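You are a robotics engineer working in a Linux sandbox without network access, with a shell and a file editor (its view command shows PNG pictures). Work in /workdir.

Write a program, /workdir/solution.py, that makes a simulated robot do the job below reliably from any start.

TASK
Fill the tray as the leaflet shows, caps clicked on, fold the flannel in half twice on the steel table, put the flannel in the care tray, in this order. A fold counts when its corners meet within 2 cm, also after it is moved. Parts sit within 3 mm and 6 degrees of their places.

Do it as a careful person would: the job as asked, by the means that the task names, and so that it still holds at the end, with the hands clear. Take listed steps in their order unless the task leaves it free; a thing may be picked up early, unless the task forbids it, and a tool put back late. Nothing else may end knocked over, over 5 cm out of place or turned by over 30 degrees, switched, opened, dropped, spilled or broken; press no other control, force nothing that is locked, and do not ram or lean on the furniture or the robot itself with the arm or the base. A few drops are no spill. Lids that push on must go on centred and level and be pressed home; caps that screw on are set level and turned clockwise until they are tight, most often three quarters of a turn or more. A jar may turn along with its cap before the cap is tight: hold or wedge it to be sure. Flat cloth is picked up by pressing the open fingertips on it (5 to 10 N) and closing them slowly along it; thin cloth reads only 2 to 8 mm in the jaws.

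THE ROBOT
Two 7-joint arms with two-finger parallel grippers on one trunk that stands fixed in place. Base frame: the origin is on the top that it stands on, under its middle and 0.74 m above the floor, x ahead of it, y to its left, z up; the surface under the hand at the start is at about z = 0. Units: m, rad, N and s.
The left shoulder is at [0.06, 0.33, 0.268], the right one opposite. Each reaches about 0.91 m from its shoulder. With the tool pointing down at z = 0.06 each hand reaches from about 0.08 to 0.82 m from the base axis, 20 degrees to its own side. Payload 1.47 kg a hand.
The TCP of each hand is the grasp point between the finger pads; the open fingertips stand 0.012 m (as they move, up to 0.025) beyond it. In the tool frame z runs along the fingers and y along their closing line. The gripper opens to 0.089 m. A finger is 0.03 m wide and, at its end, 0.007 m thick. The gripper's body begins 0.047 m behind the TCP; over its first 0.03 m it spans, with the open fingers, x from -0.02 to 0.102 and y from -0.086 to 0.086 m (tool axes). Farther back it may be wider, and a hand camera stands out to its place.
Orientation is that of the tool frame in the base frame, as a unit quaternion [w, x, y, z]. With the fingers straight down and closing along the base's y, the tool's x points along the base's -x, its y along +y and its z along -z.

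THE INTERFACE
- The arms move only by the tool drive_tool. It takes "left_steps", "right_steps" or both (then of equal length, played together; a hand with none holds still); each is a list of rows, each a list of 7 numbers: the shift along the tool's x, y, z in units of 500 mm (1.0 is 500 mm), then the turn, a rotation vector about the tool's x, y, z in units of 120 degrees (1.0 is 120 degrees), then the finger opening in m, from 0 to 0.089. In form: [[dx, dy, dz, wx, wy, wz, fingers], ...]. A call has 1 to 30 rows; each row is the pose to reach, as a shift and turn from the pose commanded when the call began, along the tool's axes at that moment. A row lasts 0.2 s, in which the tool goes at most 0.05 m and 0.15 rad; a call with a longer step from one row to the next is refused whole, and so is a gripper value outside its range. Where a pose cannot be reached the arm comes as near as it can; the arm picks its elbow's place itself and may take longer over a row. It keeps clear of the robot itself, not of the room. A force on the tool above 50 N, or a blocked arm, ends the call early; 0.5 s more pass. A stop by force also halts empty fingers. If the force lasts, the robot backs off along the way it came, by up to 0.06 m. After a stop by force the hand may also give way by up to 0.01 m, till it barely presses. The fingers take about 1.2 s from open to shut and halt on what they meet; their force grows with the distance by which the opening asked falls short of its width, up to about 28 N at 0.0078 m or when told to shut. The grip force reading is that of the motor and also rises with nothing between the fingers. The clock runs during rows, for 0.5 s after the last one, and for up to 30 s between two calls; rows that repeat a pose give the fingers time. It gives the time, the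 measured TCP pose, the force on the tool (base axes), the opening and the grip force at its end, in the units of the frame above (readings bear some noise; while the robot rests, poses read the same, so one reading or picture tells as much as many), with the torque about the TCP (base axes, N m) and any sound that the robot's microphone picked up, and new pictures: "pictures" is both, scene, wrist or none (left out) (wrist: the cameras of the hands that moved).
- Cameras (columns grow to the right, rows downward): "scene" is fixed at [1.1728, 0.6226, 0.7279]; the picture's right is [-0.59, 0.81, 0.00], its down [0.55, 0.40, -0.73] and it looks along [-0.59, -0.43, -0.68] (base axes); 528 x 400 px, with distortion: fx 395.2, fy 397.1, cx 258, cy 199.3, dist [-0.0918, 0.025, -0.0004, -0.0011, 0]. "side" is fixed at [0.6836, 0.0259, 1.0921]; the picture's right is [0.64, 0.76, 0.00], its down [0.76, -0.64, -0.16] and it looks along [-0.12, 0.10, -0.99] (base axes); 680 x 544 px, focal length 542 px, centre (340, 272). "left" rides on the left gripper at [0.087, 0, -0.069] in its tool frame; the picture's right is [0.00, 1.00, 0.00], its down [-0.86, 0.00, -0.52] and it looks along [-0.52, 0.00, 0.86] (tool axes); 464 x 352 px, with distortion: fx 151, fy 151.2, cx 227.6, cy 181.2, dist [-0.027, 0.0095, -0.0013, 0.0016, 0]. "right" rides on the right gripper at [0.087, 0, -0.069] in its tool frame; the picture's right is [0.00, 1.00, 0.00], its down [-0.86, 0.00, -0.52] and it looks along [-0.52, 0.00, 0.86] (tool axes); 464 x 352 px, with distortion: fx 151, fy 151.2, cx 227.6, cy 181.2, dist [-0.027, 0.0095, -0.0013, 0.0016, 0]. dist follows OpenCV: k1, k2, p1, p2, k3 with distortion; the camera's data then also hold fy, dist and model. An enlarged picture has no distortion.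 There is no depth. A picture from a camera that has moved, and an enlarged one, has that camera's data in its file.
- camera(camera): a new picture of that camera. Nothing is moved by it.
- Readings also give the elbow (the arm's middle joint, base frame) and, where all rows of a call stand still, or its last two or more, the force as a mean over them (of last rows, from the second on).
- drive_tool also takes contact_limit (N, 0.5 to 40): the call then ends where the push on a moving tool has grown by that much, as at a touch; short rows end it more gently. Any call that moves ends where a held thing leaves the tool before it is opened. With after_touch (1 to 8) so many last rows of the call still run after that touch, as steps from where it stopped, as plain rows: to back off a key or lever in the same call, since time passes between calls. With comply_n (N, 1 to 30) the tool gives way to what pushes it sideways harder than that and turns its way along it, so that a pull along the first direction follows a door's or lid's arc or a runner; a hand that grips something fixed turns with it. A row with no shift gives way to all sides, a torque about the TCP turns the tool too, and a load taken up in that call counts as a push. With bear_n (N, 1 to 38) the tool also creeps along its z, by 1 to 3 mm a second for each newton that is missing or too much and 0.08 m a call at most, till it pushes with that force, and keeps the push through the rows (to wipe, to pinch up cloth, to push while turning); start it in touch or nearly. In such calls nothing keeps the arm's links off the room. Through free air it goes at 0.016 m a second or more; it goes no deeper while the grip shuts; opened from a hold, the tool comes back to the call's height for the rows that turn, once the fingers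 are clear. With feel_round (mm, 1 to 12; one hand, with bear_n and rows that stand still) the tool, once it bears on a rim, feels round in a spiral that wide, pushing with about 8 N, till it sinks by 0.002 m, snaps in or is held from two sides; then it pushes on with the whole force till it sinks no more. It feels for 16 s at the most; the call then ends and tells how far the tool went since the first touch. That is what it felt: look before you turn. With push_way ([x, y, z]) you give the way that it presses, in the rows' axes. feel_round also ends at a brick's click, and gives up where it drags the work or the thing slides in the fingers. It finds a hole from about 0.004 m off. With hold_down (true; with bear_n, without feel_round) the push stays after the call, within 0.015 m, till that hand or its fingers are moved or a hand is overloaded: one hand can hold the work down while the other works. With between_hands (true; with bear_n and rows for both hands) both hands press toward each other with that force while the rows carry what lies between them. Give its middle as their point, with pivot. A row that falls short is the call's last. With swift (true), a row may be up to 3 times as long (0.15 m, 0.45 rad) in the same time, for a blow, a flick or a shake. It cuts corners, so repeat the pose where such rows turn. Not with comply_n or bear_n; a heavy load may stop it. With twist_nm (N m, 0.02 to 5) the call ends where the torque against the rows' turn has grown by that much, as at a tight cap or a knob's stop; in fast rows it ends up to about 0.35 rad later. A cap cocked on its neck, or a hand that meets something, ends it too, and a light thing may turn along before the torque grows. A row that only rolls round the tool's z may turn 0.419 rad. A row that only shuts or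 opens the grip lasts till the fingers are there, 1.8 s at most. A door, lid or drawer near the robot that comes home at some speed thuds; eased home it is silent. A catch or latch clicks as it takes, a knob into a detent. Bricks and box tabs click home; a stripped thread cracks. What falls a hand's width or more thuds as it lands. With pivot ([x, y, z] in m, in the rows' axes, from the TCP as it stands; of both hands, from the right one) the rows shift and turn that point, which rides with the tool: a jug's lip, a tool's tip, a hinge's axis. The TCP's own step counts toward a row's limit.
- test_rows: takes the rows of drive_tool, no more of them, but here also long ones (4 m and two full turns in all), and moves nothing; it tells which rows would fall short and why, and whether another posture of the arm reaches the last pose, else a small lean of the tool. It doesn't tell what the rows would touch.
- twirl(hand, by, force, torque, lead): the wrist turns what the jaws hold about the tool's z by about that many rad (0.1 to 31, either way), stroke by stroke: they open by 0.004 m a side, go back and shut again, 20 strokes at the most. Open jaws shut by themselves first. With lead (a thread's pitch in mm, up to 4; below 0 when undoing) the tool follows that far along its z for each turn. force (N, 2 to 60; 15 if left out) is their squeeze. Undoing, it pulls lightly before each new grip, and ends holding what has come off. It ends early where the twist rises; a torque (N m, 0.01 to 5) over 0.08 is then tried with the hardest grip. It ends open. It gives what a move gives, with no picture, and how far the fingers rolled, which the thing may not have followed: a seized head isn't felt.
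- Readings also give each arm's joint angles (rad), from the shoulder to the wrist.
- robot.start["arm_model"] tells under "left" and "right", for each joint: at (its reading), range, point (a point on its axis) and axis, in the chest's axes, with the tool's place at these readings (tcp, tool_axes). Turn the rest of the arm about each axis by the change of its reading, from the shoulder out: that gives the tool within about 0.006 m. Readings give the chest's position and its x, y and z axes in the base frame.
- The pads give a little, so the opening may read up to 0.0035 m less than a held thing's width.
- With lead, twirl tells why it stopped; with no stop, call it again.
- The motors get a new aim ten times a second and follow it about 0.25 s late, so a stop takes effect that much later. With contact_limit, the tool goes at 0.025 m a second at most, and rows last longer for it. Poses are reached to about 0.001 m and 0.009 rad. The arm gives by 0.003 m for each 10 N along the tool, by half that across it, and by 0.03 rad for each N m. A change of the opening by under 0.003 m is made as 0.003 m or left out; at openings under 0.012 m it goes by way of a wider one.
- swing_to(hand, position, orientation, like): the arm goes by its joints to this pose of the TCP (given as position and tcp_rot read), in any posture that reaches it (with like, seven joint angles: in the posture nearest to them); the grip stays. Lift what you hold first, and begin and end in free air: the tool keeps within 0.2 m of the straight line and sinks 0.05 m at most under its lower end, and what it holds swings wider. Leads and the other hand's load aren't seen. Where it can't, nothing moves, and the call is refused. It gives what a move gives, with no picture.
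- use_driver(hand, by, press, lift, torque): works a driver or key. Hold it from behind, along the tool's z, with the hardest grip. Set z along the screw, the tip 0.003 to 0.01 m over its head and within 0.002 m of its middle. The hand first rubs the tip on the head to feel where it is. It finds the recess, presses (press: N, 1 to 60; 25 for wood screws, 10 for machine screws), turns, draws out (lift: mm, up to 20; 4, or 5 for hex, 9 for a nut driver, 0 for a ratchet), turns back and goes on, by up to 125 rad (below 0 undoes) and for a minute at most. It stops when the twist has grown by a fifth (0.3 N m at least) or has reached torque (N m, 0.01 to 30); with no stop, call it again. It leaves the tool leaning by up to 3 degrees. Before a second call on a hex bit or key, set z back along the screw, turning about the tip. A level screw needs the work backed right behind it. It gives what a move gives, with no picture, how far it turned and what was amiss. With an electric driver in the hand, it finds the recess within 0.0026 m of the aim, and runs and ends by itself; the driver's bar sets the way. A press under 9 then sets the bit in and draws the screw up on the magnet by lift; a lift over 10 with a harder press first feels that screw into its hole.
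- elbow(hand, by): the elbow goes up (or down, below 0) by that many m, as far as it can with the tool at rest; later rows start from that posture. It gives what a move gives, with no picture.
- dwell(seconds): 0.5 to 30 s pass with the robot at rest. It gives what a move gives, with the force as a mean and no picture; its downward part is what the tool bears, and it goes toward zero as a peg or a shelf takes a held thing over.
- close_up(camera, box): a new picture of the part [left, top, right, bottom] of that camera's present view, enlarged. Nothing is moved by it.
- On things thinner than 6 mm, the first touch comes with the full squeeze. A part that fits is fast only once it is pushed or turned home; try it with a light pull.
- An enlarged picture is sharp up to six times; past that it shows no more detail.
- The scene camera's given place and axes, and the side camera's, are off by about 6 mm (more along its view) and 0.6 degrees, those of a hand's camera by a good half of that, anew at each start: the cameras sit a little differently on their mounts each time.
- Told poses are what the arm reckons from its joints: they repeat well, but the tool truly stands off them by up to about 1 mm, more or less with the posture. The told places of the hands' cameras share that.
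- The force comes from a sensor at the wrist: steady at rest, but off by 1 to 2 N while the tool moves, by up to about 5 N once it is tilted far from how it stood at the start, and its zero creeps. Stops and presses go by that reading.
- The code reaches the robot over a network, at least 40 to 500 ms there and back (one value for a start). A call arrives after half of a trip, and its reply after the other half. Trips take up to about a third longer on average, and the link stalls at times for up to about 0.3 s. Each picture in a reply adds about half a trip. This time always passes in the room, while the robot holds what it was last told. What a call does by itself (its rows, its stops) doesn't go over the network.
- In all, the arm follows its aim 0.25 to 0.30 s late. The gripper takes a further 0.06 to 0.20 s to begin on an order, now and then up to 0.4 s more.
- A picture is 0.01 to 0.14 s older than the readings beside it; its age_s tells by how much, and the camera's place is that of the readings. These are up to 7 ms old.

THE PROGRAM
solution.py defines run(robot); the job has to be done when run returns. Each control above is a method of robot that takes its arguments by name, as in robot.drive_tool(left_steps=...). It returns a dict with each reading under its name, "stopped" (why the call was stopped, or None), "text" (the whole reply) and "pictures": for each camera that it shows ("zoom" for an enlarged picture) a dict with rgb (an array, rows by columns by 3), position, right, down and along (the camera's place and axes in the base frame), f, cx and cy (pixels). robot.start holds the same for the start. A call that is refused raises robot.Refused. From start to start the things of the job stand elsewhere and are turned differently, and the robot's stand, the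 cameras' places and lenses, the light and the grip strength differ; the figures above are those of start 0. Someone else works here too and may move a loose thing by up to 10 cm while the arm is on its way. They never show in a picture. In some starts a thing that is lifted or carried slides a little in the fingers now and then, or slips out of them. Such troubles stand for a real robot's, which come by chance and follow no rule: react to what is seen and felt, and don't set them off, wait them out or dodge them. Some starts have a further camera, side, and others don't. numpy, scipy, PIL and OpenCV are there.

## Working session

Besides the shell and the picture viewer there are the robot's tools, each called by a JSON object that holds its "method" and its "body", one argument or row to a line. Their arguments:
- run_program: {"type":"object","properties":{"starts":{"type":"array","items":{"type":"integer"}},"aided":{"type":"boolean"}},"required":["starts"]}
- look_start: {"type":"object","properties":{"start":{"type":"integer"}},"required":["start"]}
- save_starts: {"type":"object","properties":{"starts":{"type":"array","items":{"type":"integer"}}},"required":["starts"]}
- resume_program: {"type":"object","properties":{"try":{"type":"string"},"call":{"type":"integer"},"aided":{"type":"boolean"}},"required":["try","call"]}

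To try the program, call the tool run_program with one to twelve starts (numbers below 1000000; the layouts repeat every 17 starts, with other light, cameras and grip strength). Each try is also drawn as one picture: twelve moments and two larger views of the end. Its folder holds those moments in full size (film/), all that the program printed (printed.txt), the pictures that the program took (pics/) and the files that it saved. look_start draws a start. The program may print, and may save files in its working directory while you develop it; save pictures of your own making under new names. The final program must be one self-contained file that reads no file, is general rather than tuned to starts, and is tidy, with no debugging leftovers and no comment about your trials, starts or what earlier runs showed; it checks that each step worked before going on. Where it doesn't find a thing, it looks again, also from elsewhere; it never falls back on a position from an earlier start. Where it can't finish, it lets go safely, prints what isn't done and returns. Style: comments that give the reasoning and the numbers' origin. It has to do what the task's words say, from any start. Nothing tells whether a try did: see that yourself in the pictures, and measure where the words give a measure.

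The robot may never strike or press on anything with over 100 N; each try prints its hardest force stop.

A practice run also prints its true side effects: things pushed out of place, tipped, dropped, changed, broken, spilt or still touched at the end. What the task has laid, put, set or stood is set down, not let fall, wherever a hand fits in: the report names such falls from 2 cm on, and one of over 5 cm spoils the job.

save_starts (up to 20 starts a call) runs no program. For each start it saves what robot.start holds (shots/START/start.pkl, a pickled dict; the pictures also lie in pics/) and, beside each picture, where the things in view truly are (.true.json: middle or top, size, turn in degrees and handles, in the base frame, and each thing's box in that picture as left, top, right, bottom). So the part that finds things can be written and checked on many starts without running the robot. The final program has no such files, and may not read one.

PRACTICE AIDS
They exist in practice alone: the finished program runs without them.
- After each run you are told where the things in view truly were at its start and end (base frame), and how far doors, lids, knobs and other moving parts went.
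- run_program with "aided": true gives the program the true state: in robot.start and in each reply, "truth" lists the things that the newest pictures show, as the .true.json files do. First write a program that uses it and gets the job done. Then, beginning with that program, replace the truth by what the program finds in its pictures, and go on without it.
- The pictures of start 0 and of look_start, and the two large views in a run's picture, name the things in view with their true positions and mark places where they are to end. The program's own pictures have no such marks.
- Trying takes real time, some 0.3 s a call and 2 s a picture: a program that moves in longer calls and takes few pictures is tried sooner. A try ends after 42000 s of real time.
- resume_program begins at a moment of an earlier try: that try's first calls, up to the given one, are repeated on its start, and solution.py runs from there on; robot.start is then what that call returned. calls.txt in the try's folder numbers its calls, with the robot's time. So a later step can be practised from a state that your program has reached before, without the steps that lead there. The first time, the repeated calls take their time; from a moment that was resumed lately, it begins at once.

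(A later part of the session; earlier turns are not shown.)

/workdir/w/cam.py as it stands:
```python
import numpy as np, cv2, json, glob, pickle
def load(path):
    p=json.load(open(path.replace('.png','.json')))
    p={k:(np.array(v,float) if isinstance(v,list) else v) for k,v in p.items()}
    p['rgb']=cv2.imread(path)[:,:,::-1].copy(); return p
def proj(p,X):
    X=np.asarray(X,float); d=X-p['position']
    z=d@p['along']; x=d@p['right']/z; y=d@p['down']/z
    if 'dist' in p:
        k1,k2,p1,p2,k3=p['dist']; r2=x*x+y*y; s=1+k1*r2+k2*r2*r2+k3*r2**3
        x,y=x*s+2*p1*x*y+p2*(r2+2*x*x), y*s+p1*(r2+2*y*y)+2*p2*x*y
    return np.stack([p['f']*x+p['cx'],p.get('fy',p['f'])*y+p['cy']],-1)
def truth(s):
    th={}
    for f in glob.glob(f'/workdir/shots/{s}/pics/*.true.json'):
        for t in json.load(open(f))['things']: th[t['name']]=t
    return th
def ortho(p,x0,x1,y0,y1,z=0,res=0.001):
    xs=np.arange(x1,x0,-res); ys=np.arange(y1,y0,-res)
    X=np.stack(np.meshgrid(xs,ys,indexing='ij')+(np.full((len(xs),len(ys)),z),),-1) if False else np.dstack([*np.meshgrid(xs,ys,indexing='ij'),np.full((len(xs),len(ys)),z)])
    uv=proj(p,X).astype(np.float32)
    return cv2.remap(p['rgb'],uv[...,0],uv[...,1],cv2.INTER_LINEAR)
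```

{"method": "run_program", "body": {
  "starts": [102,103,104,105,106,107,109,111,113,114,115,117],
  "aided": true
}}

```text
start 102: the program crashed; ended at 13 s after 4 calls; force stops 0; side effects: none; picture: runs/009_start102/film.png
truly, at the start (base frame, m): antiseptic spray bottle middle [0.823, 0.283, 0.042], turned -81.0 degrees; mouth drops bottle middle [0.614, 0.524, 0.036], turned 22.0 degrees; wound gel jar middle [0.712, 0.596, 0.026], turned 56.0 degrees; wound powder shaker middle [0.801, 0.412, 0.033], turned 138.0 degrees; swab tube middle [0.739, 0.352, 0.038], turned -35.0 degrees; orange cap middle [0.695, 0.179, 0.013], turned 151.0 degrees; blue cap middle [0.52, -0.024, 0.012], turned 20.0 degrees; white cap middle [0.414, 0.072, 0.008], turned 113.0 degrees; yellow cap middle [0.357, -0.141, 0.009], turned 44.0 degrees; red cap middle [0.757, 0.267, 0.01], turned -94.0 degrees; flannel middle [0.245, 0.031, 0.021], its own corners [[0.175, -0.036, 0.003], [0.222, 0.057, 0.003], [0.247, 0.084, 0.058], [0.322, -0.071, 0.003]], 30% lying open; steel table top [0.322, 0.244, 0.0], turned 45.0 degrees; care tray inside top [0.513, 0.336, 0.004], turned 45.0 degrees; care tray middle [0.532, 0.316, 0.017], turned 45.0 degrees; leaflet middle [0.311, 0.556, 0.133], turned 45.0 degrees
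truly, at the end (base frame, m): antiseptic spray bottle middle [0.823, 0.283, 0.042], turned -81.0 degrees; mouth drops bottle middle [0.614, 0.524, 0.036], turned 22.0 degrees; wound gel jar middle [0.712, 0.596, 0.026], turned 56.0 degrees; wound powder shaker middle [0.801, 0.412, 0.033], turned 138.0 degrees; swab tube middle [0.739, 0.352, 0.038], turned -35.0 degrees; orange cap middle [0.695, 0.179, 0.013], turned 151.0 degrees; blue cap middle [0.52, -0.024, 0.012], turned 20.0 degrees; white cap middle [0.414, 0.072, 0.008], turned 113.0 degrees; yellow cap middle [0.357, -0.141, 0.009], turned 44.0 degrees; red cap middle [0.757, 0.267, 0.01], turned -94.0 degrees; flannel middle [0.245, 0.031, 0.021], its own corners [[0.175, -0.036, 0.003], [0.222, 0.057, 0.003], [0.247, 0.084, 0.058], [0.322, -0.071, 0.003]], 30% lying open; steel table top [0.322, 0.244, 0.0], turned 45.0 degrees; care tray inside top [0.513, 0.336, 0.004], turned 45.0 degrees
Traceback (most recent call last):
  File "solution.py", line 721, in run
    try: main(robot)
         ~~~~^^^^^^^
  File "solution.py", line 730, in main
    keep('whole',eyes.whole('left'),arms)
                 ~~~~~~~~~~^^^^^^^^
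  File "solution.py", line 367, in whole
    picture = self.arms.call("camera", camera=hand)["pictures"][hand]
              ~~~~~~~~~~~~~~^^^^^^^^^^^^^^^^^^^^^^^
  File "solution.py", line 677, in call
    QS.append((r['t'],r['left_joint angles']))
               ~^^^^^
KeyError: 't'

start 103: the program crashed; ended at 13 s after 4 calls; force stops 0; side effects: none; picture: runs/009_start103/film.png
truly, at the start (base frame, m): antiseptic spray bottle middle [0.781, 0.289, 0.042], turned 151.0 degrees; mouth drops bottle middle [0.684, 0.411, 0.036], turned -120.0 degrees; wound gel jar middle [0.746, 0.341, 0.026], turned 117.0 degrees; wound powder shaker middle [0.662, 0.643, 0.033], turned -53.0 degrees; swab tube middle [0.639, 0.468, 0.038], turned 72.0 degrees; orange cap middle [0.399, -0.066, 0.013], turned -65.0 degrees; blue cap middle [0.396, 0.066, 0.012], turned 29.0 degrees; white cap middle [0.475, 0.062, 0.008], turned 84.0 degrees; yellow cap middle [0.574, 0.066, 0.009], turned -115.0 degrees; red cap middle [0.61, 0.138, 0.01], turned -94.0 degrees; flannel middle [0.28, -0.085, 0.019], its own corners [[0.206, -0.148, 0.003], [0.281, -0.054, 0.003], [0.328, 0.054, 0.021], [0.343, -0.192, 0.003]], 35% lying open; steel table top [0.322, 0.244, 0.0], turned 45.0 degrees; care tray inside top [0.534, 0.291, 0.004], turned -142.0 degrees; leaflet middle [0.321, 0.545, 0.133], turned 45.0 degrees; care tray middle [0.517, 0.313, 0.017], turned -142.0 degrees
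truly, at the end (base frame, m): antiseptic spray bottle middle [0.781, 0.289, 0.042], turned 151.0 degrees; mouth drops bottle middle [0.684, 0.411, 0.036], turned -120.0 degrees; wound gel jar middle [0.746, 0.341, 0.026], turned 117.0 degrees; wound powder shaker middle [0.662, 0.643, 0.033], turned -53.0 degrees; swab tube middle [0.639, 0.468, 0.038], turned 72.0 degrees; orange cap middle [0.399, -0.066, 0.013], turned -65.0 degrees; blue cap middle [0.396, 0.066, 0.012], turned 29.0 degrees; white cap middle [0.475, 0.062, 0.008], turned 84.0 degrees; yellow cap middle [0.574, 0.066, 0.009], turned -115.0 degrees; red cap middle [0.61, 0.138, 0.01], turned -94.0 degrees; flannel middle [0.28, -0.085, 0.019], its own corners [[0.206, -0.148, 0.003], [0.281, -0.054, 0.003], [0.328, 0.054, 0.021], [0.343, -0.192, 0.003]], 35% lying open; steel table top [0.322, 0.244, 0.0], turned 45.0 degrees; care tray inside top [0.534, 0.291, 0.004], turned -142.0 degrees
Traceback (most recent call last):
  File "solution.py", line 721, in run
    try: main(robot)
         ~~~~^^^^^^^
  File "solution.py", line 730, in main
    keep('whole',eyes.whole('left'),arms)
                 ~~~~~~~~~~^^^^^^^^
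  File "solution.py", line 367, in whole
    picture = self.arms.call("camera", camera=hand)["pictures"][hand]
              ~~~~~~~~~~~~~~^^^^^^^^^^^^^^^^^^^^^^^
  File "solution.py", line 677, in call
    QS.append((r['t'],r['left_joint angles']))
               ~^^^^^
KeyError: 't'

start 104: the program crashed; ended at 12 s after 4 calls; force stops 0; side effects: none; picture: runs/009_start104/film.png
truly, at the start (base frame, m): antiseptic spray bottle middle [0.715, 0.514, 0.042], turned 46.0 degrees; mouth drops bottle middle [0.543, 0.5, 0.036], turned 46.0 degrees; wound gel jar middle [0.57, 0.446, 0.026], turned 104.0 degrees; wound powder shaker middle [0.834, 0.405, 0.033], turned 36.0 degrees; swab tube middle [0.625, 0.37, 0.038], turned 36.0 degrees; orange cap middle [0.676, 0.386, 0.013], turned 70.0 degrees; blue cap middle [0.726, 0.344, 0.012], turned -106.0 degrees; white cap middle [0.639, 0.123, 0.008], turned 57.0 degrees; yellow cap middle [0.578, 0.025, 0.009], turned 6.0 degrees; red cap middle [0.716, 0.232, 0.01], turned -109.0 degrees; flannel middle [0.32, -0.075, 0.019], its own corners [[0.244, -0.137, 0.003], [0.302, -0.046, 0.003], [0.379, 0.071, 0.032], [0.381, -0.187, 0.003]], 38% lying open; steel table top [0.322, 0.244, 0.0], turned 45.0 degrees; care tray inside top [0.448, 0.21, 0.004], turned 144.0 degrees; leaflet middle [0.369, 0.562, 0.133], turned 46.0 degrees; care tray middle [0.464, 0.232, 0.017], turned 144.0 degrees
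truly, at the end (base frame, m): antiseptic spray bottle middle [0.715, 0.514, 0.042], turned 46.0 degrees; mouth drops bottle middle [0.543, 0.5, 0.036], turned 46.0 degrees; wound gel jar middle [0.57, 0.446, 0.026], turned 104.0 degrees; wound powder shaker middle [0.834, 0.405, 0.033], turned 36.0 degrees; swab tube middle [0.625, 0.37, 0.038], turned 36.0 degrees; orange cap middle [0.676, 0.386, 0.013], turned 70.0 degrees; blue cap middle [0.726, 0.344, 0.012], turned -106.0 degrees; white cap middle [0.639, 0.123, 0.008], turned 57.0 degrees; yellow cap middle [0.578, 0.025, 0.009], turned 6.0 degrees; red cap middle [0.716, 0.232, 0.01], turned -109.0 degrees; flannel middle [0.32, -0.075, 0.019], its own corners [[0.244, -0.137, 0.003], [0.302, -0.046, 0.003], [0.379, 0.071, 0.032], [0.381, -0.187, 0.003]], 38% lying open; steel table top [0.322, 0.244, 0.0], turned 45.0 degrees; care tray inside top [0.448, 0.21, 0.004], turned 144.0 degrees
Traceback (most recent call last):
  File "solution.py", line 721, in run
    try: main(robot)
         ~~~~^^^^^^^
  File "solution.py", line 730, in main
    keep('whole',eyes.whole('left'),arms)
                 ~~~~~~~~~~^^^^^^^^
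  File "solution.py", line 367, in whole
    picture = self.arms.call("camera", camera=hand)["pictures"][hand]
              ~~~~~~~~~~~~~~^^^^^^^^^^^^^^^^^^^^^^^
  File "solution.py", line 677, in call
    QS.append((r['t'],r['left_joint angles']))
               ~^^^^^
KeyError: 't'

start 105: the program crashed; ended at 13 s after 4 calls; force stops 0; side effects: none; picture: runs/009_start105/film.png
truly, at the start (base frame, m): antiseptic spray bottle middle [0.777, 0.538, 0.042], turned 136.0 degrees; mouth drops bottle middle [0.68, 0.198, 0.036], turned -47.0 degrees; wound gel jar middle [0.798, 0.446, 0.026], turned 117.0 degrees; wound powder shaker middle [0.591, 0.531, 0.033], turned 11.0 degrees; swab tube middle [0.713, 0.44, 0.038], turned -55.0 degrees; orange cap middle [0.413, 0.036, 0.013], turned -50.0 degrees; blue cap middle [0.492, 0.111, 0.012], turned -95.0 degrees; white cap middle [0.32, 0.167, 0.008], turned -136.0 degrees; yellow cap middle [0.531, 0.018, 0.009], turned -37.0 degrees; red cap middle [0.58, 0.041, 0.01], turned -87.0 degrees; flannel middle [0.258, 0.002, 0.02], its own corners [[0.194, -0.067, 0.003], [0.243, 0.028, 0.003], [0.295, 0.145, 0.003], [0.33, -0.096, 0.003]], 35% lying open; steel table top [0.322, 0.244, 0.0], turned 45.0 degrees; care tray inside top [0.513, 0.336, 0.004], turned 45.0 degrees; leaflet middle [0.297, 0.515, 0.133], turned 57.0 degrees; care tray middle [0.532, 0.316, 0.017], turned 45.0 degrees
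truly, at the end (base frame, m): antiseptic spray bottle middle [0.777, 0.538, 0.042], turned 136.0 degrees; mouth drops bottle middle [0.68, 0.198, 0.036], turned -47.0 degrees; wound gel jar middle [0.798, 0.446, 0.026], turned 117.0 degrees; wound powder shaker middle [0.591, 0.531, 0.033], turned 11.0 degrees; swab tube middle [0.713, 0.44, 0.038], turned -55.0 degrees; orange cap middle [0.413, 0.036, 0.013], turned -50.0 degrees; blue cap middle [0.492, 0.111, 0.012], turned -95.0 degrees; white cap middle [0.32, 0.167, 0.008], turned -136.0 degrees; yellow cap middle [0.531, 0.018, 0.009], turned -37.0 degrees; red cap middle [0.58, 0.041, 0.01], turned -87.0 degrees; flannel middle [0.258, 0.002, 0.02], its own corners [[0.194, -0.067, 0.003], [0.243, 0.028, 0.003], [0.295, 0.145, 0.003], [0.33, -0.096, 0.003]], 35% lying open; steel table top [0.322, 0.244, 0.0], turned 45.0 degrees; care tray inside top [0.513, 0.336, 0.004], turned 45.0 degrees
Traceback (most recent call last):
  File "solution.py", line 721, in run
    try: main(robot)
         ~~~~^^^^^^^
  File "solution.py", line 730, in main
    keep('whole',eyes.whole('left'),arms)
                 ~~~~~~~~~~^^^^^^^^
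  File "solution.py", line 367, in whole
    picture = self.arms.call("camera", camera=hand)["pictures"][hand]
              ~~~~~~~~~~~~~~^^^^^^^^^^^^^^^^^^^^^^^
  File "solution.py", line 677, in call
    QS.append((r['t'],r['left_joint angles']))
               ~^^^^^
KeyError: 't'

start 106: the program crashed; ended at 13 s after 4 calls; force stops 0; side effects: none; picture: runs/009_start106/film.png
truly, at the start (base frame, m): antiseptic spray bottle middle [0.654, 0.381, 0.042], turned -170.0 degrees; mouth drops bottle middle [0.612, 0.446, 0.036], turned 174.0 degrees; wound gel jar middle [0.701, 0.441, 0.026], turned -107.0 degrees; wound powder shaker middle [0.617, 0.532, 0.033], turned 58.0 degrees; swab tube middle [0.578, 0.479, 0.038], turned -44.0 degrees; orange cap middle [0.796, 0.34, 0.013], turned -163.0 degrees; blue cap middle [0.714, 0.309, 0.012], turned -176.0 degrees; white cap middle [0.485, 0.049, 0.008], turned 106.0 degrees; yellow cap middle [0.423, -0.033, 0.009], turned -14.0 degrees; red cap middle [0.72, 0.103, 0.01], turned 123.0 degrees; flannel middle [0.285, -0.106, 0.022], its own corners [[0.239, -0.182, 0.003], [0.277, -0.087, 0.002], [0.265, 0.036, 0.011], [0.352, -0.206, 0.016]], 24% lying open; steel table top [0.322, 0.173, 0.0], turned 45.0 degrees; care tray inside top [0.513, 0.265, 0.004], turned 45.0 degrees; leaflet middle [0.365, 0.489, 0.133], turned 47.0 degrees; care tray middle [0.532, 0.246, 0.017], turned 45.0 degrees
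truly, at the end (base frame, m): antiseptic spray bottle middle [0.654, 0.381, 0.042], turned -170.0 degrees; mouth drops bottle middle [0.612, 0.446, 0.036], turned 174.0 degrees; wound gel jar middle [0.701, 0.441, 0.026], turned -107.0 degrees; wound powder shaker middle [0.617, 0.532, 0.033], turned 58.0 degrees; swab tube middle [0.578, 0.479, 0.038], turned -44.0 degrees; orange cap middle [0.796, 0.34, 0.013], turned -163.0 degrees; blue cap middle [0.714, 0.309, 0.012], turned -176.0 degrees; white cap middle [0.485, 0.049, 0.008], turned 106.0 degrees; yellow cap middle [0.423, -0.033, 0.009], turned -14.0 degrees; red cap middle [0.72, 0.103, 0.01], turned 123.0 degrees; flannel middle [0.285, -0.106, 0.022], its own corners [[0.239, -0.182, 0.003], [0.277, -0.087, 0.002], [0.265, 0.036, 0.011], [0.352, -0.206, 0.016]], 24% lying open; steel table top [0.322, 0.173, 0.0], turned 45.0 degrees; care tray inside top [0.513, 0.265, 0.004], turned 45.0 degrees
Traceback (most recent call last):
  File "solution.py", line 721, in run
    try: main(robot)
         ~~~~^^^^^^^
  File "solution.py", line 730, in main
    keep('whole',eyes.whole('left'),arms)
                 ~~~~~~~~~~^^^^^^^^
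  File "solution.py", line 367, in whole
    picture = self.arms.call("camera", camera=hand)["pictures"][hand]
              ~~~~~~~~~~~~~~^^^^^^^^^^^^^^^^^^^^^^^
  File "solution.py", line 677, in call
    QS.append((r['t'],r['left_joint angles']))
               ~^^^^^
KeyError: 't'

start 107: the program crashed; ended at 9 s after 3 calls; force stops 0; side effects: none; picture: runs/009_start107/film.png
truly, at the start (base frame, m): antiseptic spray bottle middle [0.703, 0.221, 0.042], turned -20.0 degrees; mouth drops bottle middle [0.761, 0.439, 0.036], turned 118.0 degrees; wound gel jar middle [0.733, 0.564, 0.026], turned -92.0 degrees; wound powder shaker middle [0.65, 0.479, 0.033], turned -52.0 degrees; swab tube middle [0.777, 0.341, 0.038], turned 111.0 degrees; orange cap middle [0.388, 0.077, 0.013], turned -143.0 degrees; blue cap middle [0.415, -0.09, 0.012], turned -15.0 degrees; white cap middle [0.466, 0.065, 0.008], turned 90.0 degrees; yellow cap middle [0.594, 0.133, 0.009], turned 27.0 degrees; red cap middle [0.539, 0.101, 0.01], turned -61.0 degrees; flannel middle [0.241, 0.012, 0.021], its own corners [[0.2, -0.064, 0.003], [0.23, 0.034, 0.003], [0.219, 0.155, 0.013], [0.316, -0.086, 0.011]], 25% lying open; steel table top [0.322, 0.244, 0.0], turned 45.0 degrees; care tray inside top [0.486, 0.281, 0.004], turned 135.0 degrees; care tray middle [0.505, 0.3, 0.017], turned 135.0 degrees; leaflet middle [0.306, 0.561, 0.133], turned 39.0 degrees
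truly, at the end (base frame, m): antiseptic spray bottle middle [0.703, 0.221, 0.042], turned -20.0 degrees; mouth drops bottle middle [0.761, 0.439, 0.036], turned 118.0 degrees; wound gel jar middle [0.733, 0.564, 0.026], turned -92.0 degrees; wound powder shaker middle [0.65, 0.479, 0.033], turned -52.0 degrees; swab tube middle [0.777, 0.341, 0.038], turned 111.0 degrees; orange cap middle [0.388, 0.077, 0.013], turned -143.0 degrees; blue cap middle [0.415, -0.09, 0.012], turned -15.0 degrees; white cap middle [0.466, 0.065, 0.008], turned 90.0 degrees; yellow cap middle [0.594, 0.133, 0.009], turned 27.0 degrees; red cap middle [0.539, 0.101, 0.01], turned -61.0 degrees; flannel middle [0.241, 0.012, 0.021], its own corners [[0.2, -0.064, 0.003], [0.23, 0.034, 0.003], [0.219, 0.155, 0.013], [0.316, -0.086, 0.011]], 25% lying open; steel table top [0.322, 0.244, 0.0], turned 45.0 degrees; care tray inside top [0.486, 0.281, 0.004], turned 135.0 degrees
Traceback (most recent call last):
  File "solution.py", line 721, in run
    try: main(robot)
         ~~~~^^^^^^^
  File "solution.py", line 730, in main
    keep('whole',eyes.whole('left'),arms)
                 ~~~~~~~~~~^^^^^^^^
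  File "solution.py", line 367, in whole
    picture = self.arms.call("camera", camera=hand)["pictures"][hand]
              ~~~~~~~~~~~~~~^^^^^^^^^^^^^^^^^^^^^^^
  File "solution.py", line 677, in call
    QS.append((r['t'],r['left_joint angles']))
               ~^^^^^
KeyError: 't'

start 109: the program crashed; ended at 12 s after 4 calls; force stops 0; side effects: none; picture: runs/009_start109/film.png
truly, at the start (base frame, m): antiseptic spray bottle middle [0.727, 0.6, 0.042], turned 98.0 degrees; mouth drops bottle middle [0.706, 0.542, 0.036], turned -98.0 degrees; wound gel jar middle [0.64, 0.591, 0.026], turned -12.0 degrees; wound powder shaker middle [0.687, 0.462, 0.033], turned 59.0 degrees; swab tube middle [0.713, 0.381, 0.038], turned -52.0 degrees; orange cap middle [0.775, 0.337, 0.013], turned 172.0 degrees; blue cap middle [0.768, 0.469, 0.012], turned -34.0 degrees; white cap middle [0.612, 0.123, 0.008], turned 74.0 degrees; yellow cap middle [0.469, 0.099, 0.009], turned 139.0 degrees; red cap middle [0.783, 0.231, 0.01], turned -89.0 degrees; flannel middle [0.291, -0.065, 0.021], its own corners [[0.21, -0.12, 0.003], [0.289, -0.045, 0.003], [0.339, 0.069, 0.003], [0.278, -0.135, 0.019]], 24% lying open; steel table top [0.322, 0.244, 0.0], turned 45.0 degrees; care tray inside top [0.513, 0.336, 0.004], turned 45.0 degrees; leaflet middle [0.327, 0.528, 0.133], turned 34.0 degrees; care tray middle [0.532, 0.316, 0.017], turned 45.0 degrees
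truly, at the end (base frame, m): antiseptic spray bottle middle [0.727, 0.6, 0.042], turned 98.0 degrees; mouth drops bottle middle [0.706, 0.542, 0.036], turned -98.0 degrees; wound gel jar middle [0.64, 0.591, 0.026], turned -12.0 degrees; wound powder shaker middle [0.687, 0.462, 0.033], turned 59.0 degrees; swab tube middle [0.713, 0.381, 0.038], turned -52.0 degrees; orange cap middle [0.775, 0.337, 0.013], turned 172.0 degrees; blue cap middle [0.768, 0.469, 0.012], turned -34.0 degrees; white cap middle [0.612, 0.123, 0.008], turned 74.0 degrees; yellow cap middle [0.469, 0.099, 0.009], turned 139.0 degrees; red cap middle [0.783, 0.231, 0.01], turned -89.0 degrees; flannel middle [0.291, -0.065, 0.021], its own corners [[0.21, -0.12, 0.003], [0.289, -0.045, 0.003], [0.339, 0.069, 0.003], [0.278, -0.135, 0.019]], 24% lying open; steel table top [0.322, 0.244, 0.0], turned 45.0 degrees; care tray inside top [0.513, 0.336, 0.004], turned 45.0 degrees
Traceback (most recent call last):
  File "solution.py", line 721, in run
    try: main(robot)
         ~~~~^^^^^^^
  File "solution.py", line 730, in main
    keep('whole',eyes.whole('left'),arms)
                 ~~~~~~~~~~^^^^^^^^
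  File "solution.py", line 367, in whole
    picture = self.arms.call("camera", camera=hand)["pictures"][hand]
              ~~~~~~~~~~~~~~^^^^^^^^^^^^^^^^^^^^^^^
  File "solution.py", line 677, in call
    QS.append((r['t'],r['left_joint angles']))
               ~^^^^^
KeyError: 't'

start 111: the program crashed; ended at 13 s after 4 calls; force stops 0; side effects: none; picture: runs/009_start111/film.png
truly, at the start (base frame, m): antiseptic spray bottle middle [0.666, 0.515, 0.042], turned -40.0 degrees; mouth drops bottle middle [0.578, 0.498, 0.036], turned 65.0 degrees; wound gel jar middle [0.672, 0.221, 0.026], turned 85.0 degrees; wound powder shaker middle [0.735, 0.278, 0.033], turned 177.0 degrees; swab tube middle [0.624, 0.469, 0.038], turned -147.0 degrees; orange cap middle [0.439, 0.132, 0.013], turned 75.0 degrees; blue cap middle [0.363, 0.176, 0.012], turned -158.0 degrees; white cap middle [0.374, 0.024, 0.008], turned -153.0 degrees; yellow cap middle [0.507, 0.029, 0.009], turned 78.0 degrees; red cap middle [0.522, 0.127, 0.01], turned 139.0 degrees; flannel middle [0.215, -0.002, 0.018], its own corners [[0.187, -0.097, 0.003], [0.19, 0.025, 0.003], [0.178, 0.143, 0.003], [0.33, -0.053, 0.003]], 36% lying open; steel table top [0.286, 0.279, 0.0], turned 45.0 degrees; care tray inside top [0.477, 0.371, 0.004], turned 45.0 degrees; leaflet middle [0.328, 0.55, 0.133], turned 42.0 degrees; care tray middle [0.497, 0.352, 0.017], turned 45.0 degrees
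truly, at the end (base frame, m): antiseptic spray bottle middle [0.666, 0.515, 0.042], turned -40.0 degrees; mouth drops bottle middle [0.578, 0.498, 0.036], turned 65.0 degrees; wound gel jar middle [0.672, 0.221, 0.026], turned 85.0 degrees; wound powder shaker middle [0.735, 0.278, 0.033], turned 177.0 degrees; swab tube middle [0.624, 0.469, 0.038], turned -147.0 degrees; orange cap middle [0.439, 0.132, 0.013], turned 75.0 degrees; blue cap middle [0.363, 0.176, 0.012], turned -158.0 degrees; white cap middle [0.374, 0.024, 0.008], turned -153.0 degrees; yellow cap middle [0.507, 0.029, 0.009], turned 78.0 degrees; red cap middle [0.522, 0.127, 0.01], turned 139.0 degrees; flannel middle [0.215, -0.002, 0.018], its own corners [[0.187, -0.097, 0.003], [0.19, 0.025, 0.003], [0.178, 0.143, 0.003], [0.33, -0.053, 0.003]], 36% lying open; steel table top [0.286, 0.279, 0.0], turned 45.0 degrees; care tray inside top [0.477, 0.371, 0.004], turned 45.0 degrees
Traceback (most recent call last):
  File "solution.py", line 721, in run
    try: main(robot)
         ~~~~^^^^^^^
  File "solution.py", line 730, in main
    keep('whole',eyes.whole('left'),arms)
                 ~~~~~~~~~~^^^^^^^^
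  File "solution.py", line 367, in whole
    picture = self.arms.call("camera", camera=hand)["pictures"][hand]
              ~~~~~~~~~~~~~~^^^^^^^^^^^^^^^^^^^^^^^
  File "solution.py", line 677, in call
    QS.append((r['t'],r['left_joint angles']))
               ~^^^^^
KeyError: 't'

start 113: the program crashed; ended at 12 s after 4 calls; force stops 0; side effects: none; picture: runs/009_start113/film.png
truly, at the start (base frame, m): antiseptic spray bottle middle [0.652, 0.479, 0.042], turned 147.0 degrees; mouth drops bottle middle [0.752, 0.251, 0.036], turned 138.0 degrees; wound gel jar middle [0.694, 0.434, 0.026], turned -96.0 degrees; wound powder shaker middle [0.752, 0.53, 0.033], turned -78.0 degrees; swab tube middle [0.637, 0.137, 0.038], turned -159.0 degrees; orange cap middle [0.794, 0.36, 0.013], turned -122.0 degrees; blue cap middle [0.852, 0.43, 0.012], turned 37.0 degrees; white cap middle [0.721, 0.182, 0.008], turned -129.0 degrees; yellow cap middle [0.587, 0.098, 0.009], turned -64.0 degrees; red cap middle [0.342, 0.183, 0.01], turned 171.0 degrees; flannel middle [0.257, -0.015, 0.017], its own corners [[0.193, -0.089, 0.003], [0.235, 0.005, 0.003], [0.277, 0.136, 0.021], [0.339, -0.117, 0.003]], 38% lying open; steel table top [0.322, 0.244, 0.0], turned 45.0 degrees; care tray inside top [0.513, 0.336, 0.004], turned 45.0 degrees; leaflet middle [0.297, 0.518, 0.133], turned 58.0 degrees; care tray middle [0.532, 0.316, 0.017], turned 45.0 degrees
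truly, at the end (base frame, m): antiseptic spray bottle middle [0.652, 0.479, 0.042], turned 147.0 degrees; mouth drops bottle middle [0.752, 0.251, 0.036], turned 138.0 degrees; wound gel jar middle [0.694, 0.434, 0.026], turned -96.0 degrees; wound powder shaker middle [0.752, 0.53, 0.033], turned -78.0 degrees; swab tube middle [0.637, 0.137, 0.038], turned -159.0 degrees; orange cap middle [0.794, 0.36, 0.013], turned -122.0 degrees; blue cap middle [0.852, 0.43, 0.012], turned 37.0 degrees; white cap middle [0.721, 0.182, 0.008], turned -129.0 degrees; yellow cap middle [0.587, 0.098, 0.009], turned -64.0 degrees; red cap middle [0.342, 0.183, 0.01], turned 171.0 degrees; flannel middle [0.257, -0.015, 0.017], its own corners [[0.193, -0.089, 0.003], [0.235, 0.005, 0.003], [0.277, 0.136, 0.021], [0.339, -0.117, 0.003]], 38% lying open; steel table top [0.322, 0.244, 0.0], turned 45.0 degrees; care tray inside top [0.513, 0.336, 0.004], turned 45.0 degrees
Traceback (most recent call last):
  File "solution.py", line 721, in run
    try: main(robot)
         ~~~~^^^^^^^
  File "solution.py", line 730, in main
    keep('whole',eyes.whole('left'),arms)
                 ~~~~~~~~~~^^^^^^^^
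  File "solution.py", line 367, in whole
    picture = self.arms.call("camera", camera=hand)["pictures"][hand]
              ~~~~~~~~~~~~~~^^^^^^^^^^^^^^^^^^^^^^^
  File "solution.py", line 677, in call
    QS.append((r['t'],r['left_joint angles']))
               ~^^^^^
KeyError: 't'

start 114: the program crashed; ended at 12 s after 4 calls; force stops 0; side effects: none; picture: runs/009_start114/film.png
truly, at the start (base frame, m): antiseptic spray bottle middle [0.662, 0.192, 0.042], turned -55.0 degrees; mouth drops bottle middle [0.783, 0.526, 0.036], turned 175.0 degrees; wound gel jar middle [0.746, 0.248, 0.026], turned 41.0 degrees; wound powder shaker middle [0.703, 0.496, 0.033], turned 51.0 degrees; swab tube middle [0.742, 0.44, 0.038], turned 66.0 degrees; orange cap middle [0.712, 0.401, 0.013], turned -41.0 degrees; blue cap middle [0.79, 0.328, 0.012], turned -38.0 degrees; white cap middle [0.649, 0.118, 0.008], turned -142.0 degrees; yellow cap middle [0.485, 0.128, 0.009], turned -78.0 degrees; red cap middle [0.575, 0.119, 0.01], turned -66.0 degrees; flannel middle [0.323, -0.04, 0.018], its own corners [[0.292, -0.132, 0.003], [0.296, -0.014, 0.003], [0.292, 0.108, 0.003], [0.432, -0.098, 0.003]], 37% lying open; steel table top [0.322, 0.244, 0.0], turned 45.0 degrees; care tray inside top [0.513, 0.336, 0.004], turned 45.0 degrees; leaflet middle [0.323, 0.49, 0.133], turned 41.0 degrees; care tray middle [0.532, 0.316, 0.017], turned 45.0 degrees
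truly, at the end (base frame, m): antiseptic spray bottle middle [0.662, 0.192, 0.042], turned -55.0 degrees; mouth drops bottle middle [0.783, 0.526, 0.036], turned 175.0 degrees; wound gel jar middle [0.746, 0.248, 0.026], turned 41.0 degrees; wound powder shaker middle [0.703, 0.496, 0.033], turned 51.0 degrees; swab tube middle [0.742, 0.44, 0.038], turned 66.0 degrees; orange cap middle [0.712, 0.401, 0.013], turned -41.0 degrees; blue cap middle [0.79, 0.328, 0.012], turned -38.0 degrees; white cap middle [0.649, 0.118, 0.008], turned -142.0 degrees; yellow cap middle [0.485, 0.128, 0.009], turned -78.0 degrees; red cap middle [0.575, 0.119, 0.01], turned -66.0 degrees; flannel middle [0.323, -0.04, 0.018], its own corners [[0.292, -0.132, 0.003], [0.296, -0.014, 0.003], [0.292, 0.108, 0.003], [0.432, -0.098, 0.003]], 37% lying open; steel table top [0.322, 0.244, 0.0], turned 45.0 degrees; care tray inside top [0.513, 0.336, 0.004], turned 45.0 degrees
Traceback (most recent call last):
  File "solution.py", line 721, in run
    try: main(robot)
         ~~~~^^^^^^^
  File "solution.py", line 730, in main
    keep('whole',eyes.whole('left'),arms)
                 ~~~~~~~~~~^^^^^^^^
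  File "solution.py", line 367, in whole
    picture = self.arms.call("camera", camera=hand)["pictures"][hand]
              ~~~~~~~~~~~~~~^^^^^^^^^^^^^^^^^^^^^^^
  File "solution.py", line 677, in call
    QS.append((r['t'],r['left_joint angles']))
               ~^^^^^
KeyError: 't'

start 115: the program crashed; ended at 14 s after 4 calls; force stops 0; side effects: none; picture: runs/009_start115/film.png
truly, at the start (base frame, m): antiseptic spray bottle middle [0.696, 0.526, 0.042], turned -22.0 degrees; mouth drops bottle middle [0.724, 0.464, 0.036], turned -36.0 degrees; wound gel jar middle [0.632, 0.393, 0.026], turned -178.0 degrees; wound powder shaker middle [0.739, 0.391, 0.033], turned 151.0 degrees; swab tube middle [0.708, 0.253, 0.038], turned -38.0 degrees; orange cap middle [0.664, 0.046, 0.013], turned 23.0 degrees; blue cap middle [0.749, 0.139, 0.012], turned -164.0 degrees; white cap middle [0.397, -0.198, 0.008], turned 26.0 degrees; yellow cap middle [0.451, -0.066, 0.009], turned 31.0 degrees; red cap middle [0.696, 0.08, 0.01], turned 135.0 degrees; flannel middle [0.253, -0.083, 0.017], its own corners [[0.167, -0.14, 0.003], [0.24, -0.061, 0.003], [0.328, 0.062, 0.003], [0.31, -0.202, 0.003]], 38% lying open; steel table top [0.322, 0.173, 0.0], turned 45.0 degrees; care tray inside top [0.517, 0.181, 0.004], turned -142.0 degrees; leaflet middle [0.376, 0.456, 0.133], turned 45.0 degrees; care tray middle [0.501, 0.203, 0.017], turned -142.0 degrees
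truly, at the end (base frame, m): antiseptic spray bottle middle [0.696, 0.526, 0.042], turned -22.0 degrees; mouth drops bottle middle [0.724, 0.464, 0.036], turned -36.0 degrees; wound gel jar middle [0.632, 0.393, 0.026], turned -178.0 degrees; wound powder shaker middle [0.739, 0.391, 0.033], turned 151.0 degrees; swab tube middle [0.708, 0.253, 0.038], turned -38.0 degrees; orange cap middle [0.664, 0.046, 0.013], turned 23.0 degrees; blue cap middle [0.749, 0.139, 0.012], turned -164.0 degrees; white cap middle [0.397, -0.198, 0.008], turned 26.0 degrees; yellow cap middle [0.451, -0.066, 0.009], turned 31.0 degrees; red cap middle [0.696, 0.08, 0.01], turned 135.0 degrees; flannel middle [0.253, -0.083, 0.017], its own corners [[0.167, -0.14, 0.003], [0.24, -0.061, 0.003], [0.328, 0.062, 0.003], [0.31, -0.202, 0.003]], 38% lying open; steel table top [0.322, 0.173, 0.0], turned 45.0 degrees; care tray inside top [0.517, 0.181, 0.004], turned -142.0 degrees
Traceback (most recent call last):
  File "solution.py", line 721, in run
    try: main(robot)
         ~~~~^^^^^^^
  File "solution.py", line 730, in main
    keep('whole',eyes.whole('left'),arms)
                 ~~~~~~~~~~^^^^^^^^
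  File "solution.py", line 367, in whole
    picture = self.arms.call("camera", camera=hand)["pictures"][hand]
              ~~~~~~~~~~~~~~^^^^^^^^^^^^^^^^^^^^^^^
  File "solution.py", line 677, in call
    QS.append((r['t'],r['left_joint angles']))
               ~^^^^^
KeyError: 't'

start 117: the program crashed; ended at 12 s after 4 calls; force stops 0; side effects: none; picture: runs/009_start117/film.png
truly, at the start (base frame, m): antiseptic spray bottle middle [0.691, 0.483, 0.042], turned -80.0 degrees; mouth drops bottle middle [0.48, 0.486, 0.036], turned 65.0 degrees; wound gel jar middle [0.743, 0.545, 0.026], turned -175.0 degrees; wound powder shaker middle [0.602, 0.493, 0.033], turned -94.0 degrees; swab tube middle [0.662, 0.353, 0.038], turned 160.0 degrees; orange cap middle [0.757, 0.33, 0.013], turned 4.0 degrees; blue cap middle [0.691, 0.191, 0.012], turned -132.0 degrees; white cap middle [0.548, 0.018, 0.008], turned -9.0 degrees; yellow cap middle [0.608, 0.07, 0.009], turned 92.0 degrees; red cap middle [0.649, 0.128, 0.01], turned -67.0 degrees; flannel middle [0.243, -0.001, 0.017], its own corners [[0.22, -0.106, 0.003], [0.211, 0.021, 0.003], [0.193, 0.143, 0.003], [0.383, -0.012, 0.003]], 40% lying open; steel table top [0.322, 0.244, 0.0], turned 45.0 degrees; care tray inside top [0.436, 0.267, 0.004], turned 52.0 degrees; leaflet middle [0.3, 0.528, 0.133], turned 52.0 degrees; care tray middle [0.458, 0.25, 0.017], turned 52.0 degrees
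truly, at the end (base frame, m): antiseptic spray bottle middle [0.691, 0.483, 0.042], turned -80.0 degrees; mouth drops bottle middle [0.48, 0.486, 0.036], turned 65.0 degrees; wound gel jar middle [0.743, 0.545, 0.026], turned -175.0 degrees; wound powder shaker middle [0.602, 0.493, 0.033], turned -94.0 degrees; swab tube middle [0.662, 0.353, 0.038], turned 160.0 degrees; orange cap middle [0.757, 0.33, 0.013], turned 4.0 degrees; blue cap middle [0.691, 0.191, 0.012], turned -132.0 degrees; white cap middle [0.548, 0.018, 0.008], turned -9.0 degrees; yellow cap middle [0.608, 0.07, 0.009], turned 92.0 degrees; red cap middle [0.649, 0.128, 0.01], turned -67.0 degrees; flannel middle [0.243, -0.001, 0.017], its own corners [[0.22, -0.106, 0.003], [0.211, 0.021, 0.003], [0.193, 0.143, 0.003], [0.383, -0.012, 0.003]], 40% lying open; steel table top [0.322, 0.244, 0.0], turned 45.0 degrees; care tray inside top [0.436, 0.267, 0.004], turned 52.0 degrees
Traceback (most recent call last):
  File "solution.py", line 721, in run
    try: main(robot)
         ~~~~^^^^^^^
  File "solution.py", line 730, in main
    keep('whole',eyes.whole('left'),arms)
                 ~~~~~~~~~~^^^^^^^^
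  File "solution.py", line 367, in whole
    picture = self.arms.call("camera", camera=hand)["pictures"][hand]
              ~~~~~~~~~~~~~~^^^^^^^^^^^^^^^^^^^^^^^
  File "solution.py", line 677, in call
    QS.append((r['t'],r['left_joint angles']))
               ~^^^^^
KeyError: 't'
```

```bash
cd /workdir && ls w w/src && wc -l w/src/*.py w/e6.py w/fake.py && cat w/b6.sh
```

```text
w:
arm.py
b6.sh
cam.py
cl0.py
cl1.py
col.py
e1.py
e2.py
e3.py
e4.py
e5.py
e6.py
fake.py
keys.py
lib0.py
m1.png
m2.png
mont.py
post.py
post2.py
ring.py
src

w/src:
a_head.py
b_arms.py
c_view.py
d_things.py
e_pilot.py
f_tray.py
  118 w/src/a_head.py
  131 w/src/b_arms.py
  140 w/src/c_view.py
  144 w/src/d_things.py
   58 w/src/e_pilot.py
   75 w/src/f_tray.py
  119 w/e6.py
   34 w/fake.py
  819 total
cd /workdir; cat w/src/a_head.py w/src/b_arms.py w/src/c_view.py w/src/d_things.py w/src/e_pilot.py w/src/f_tray.py w/e6.py > solution.py
```

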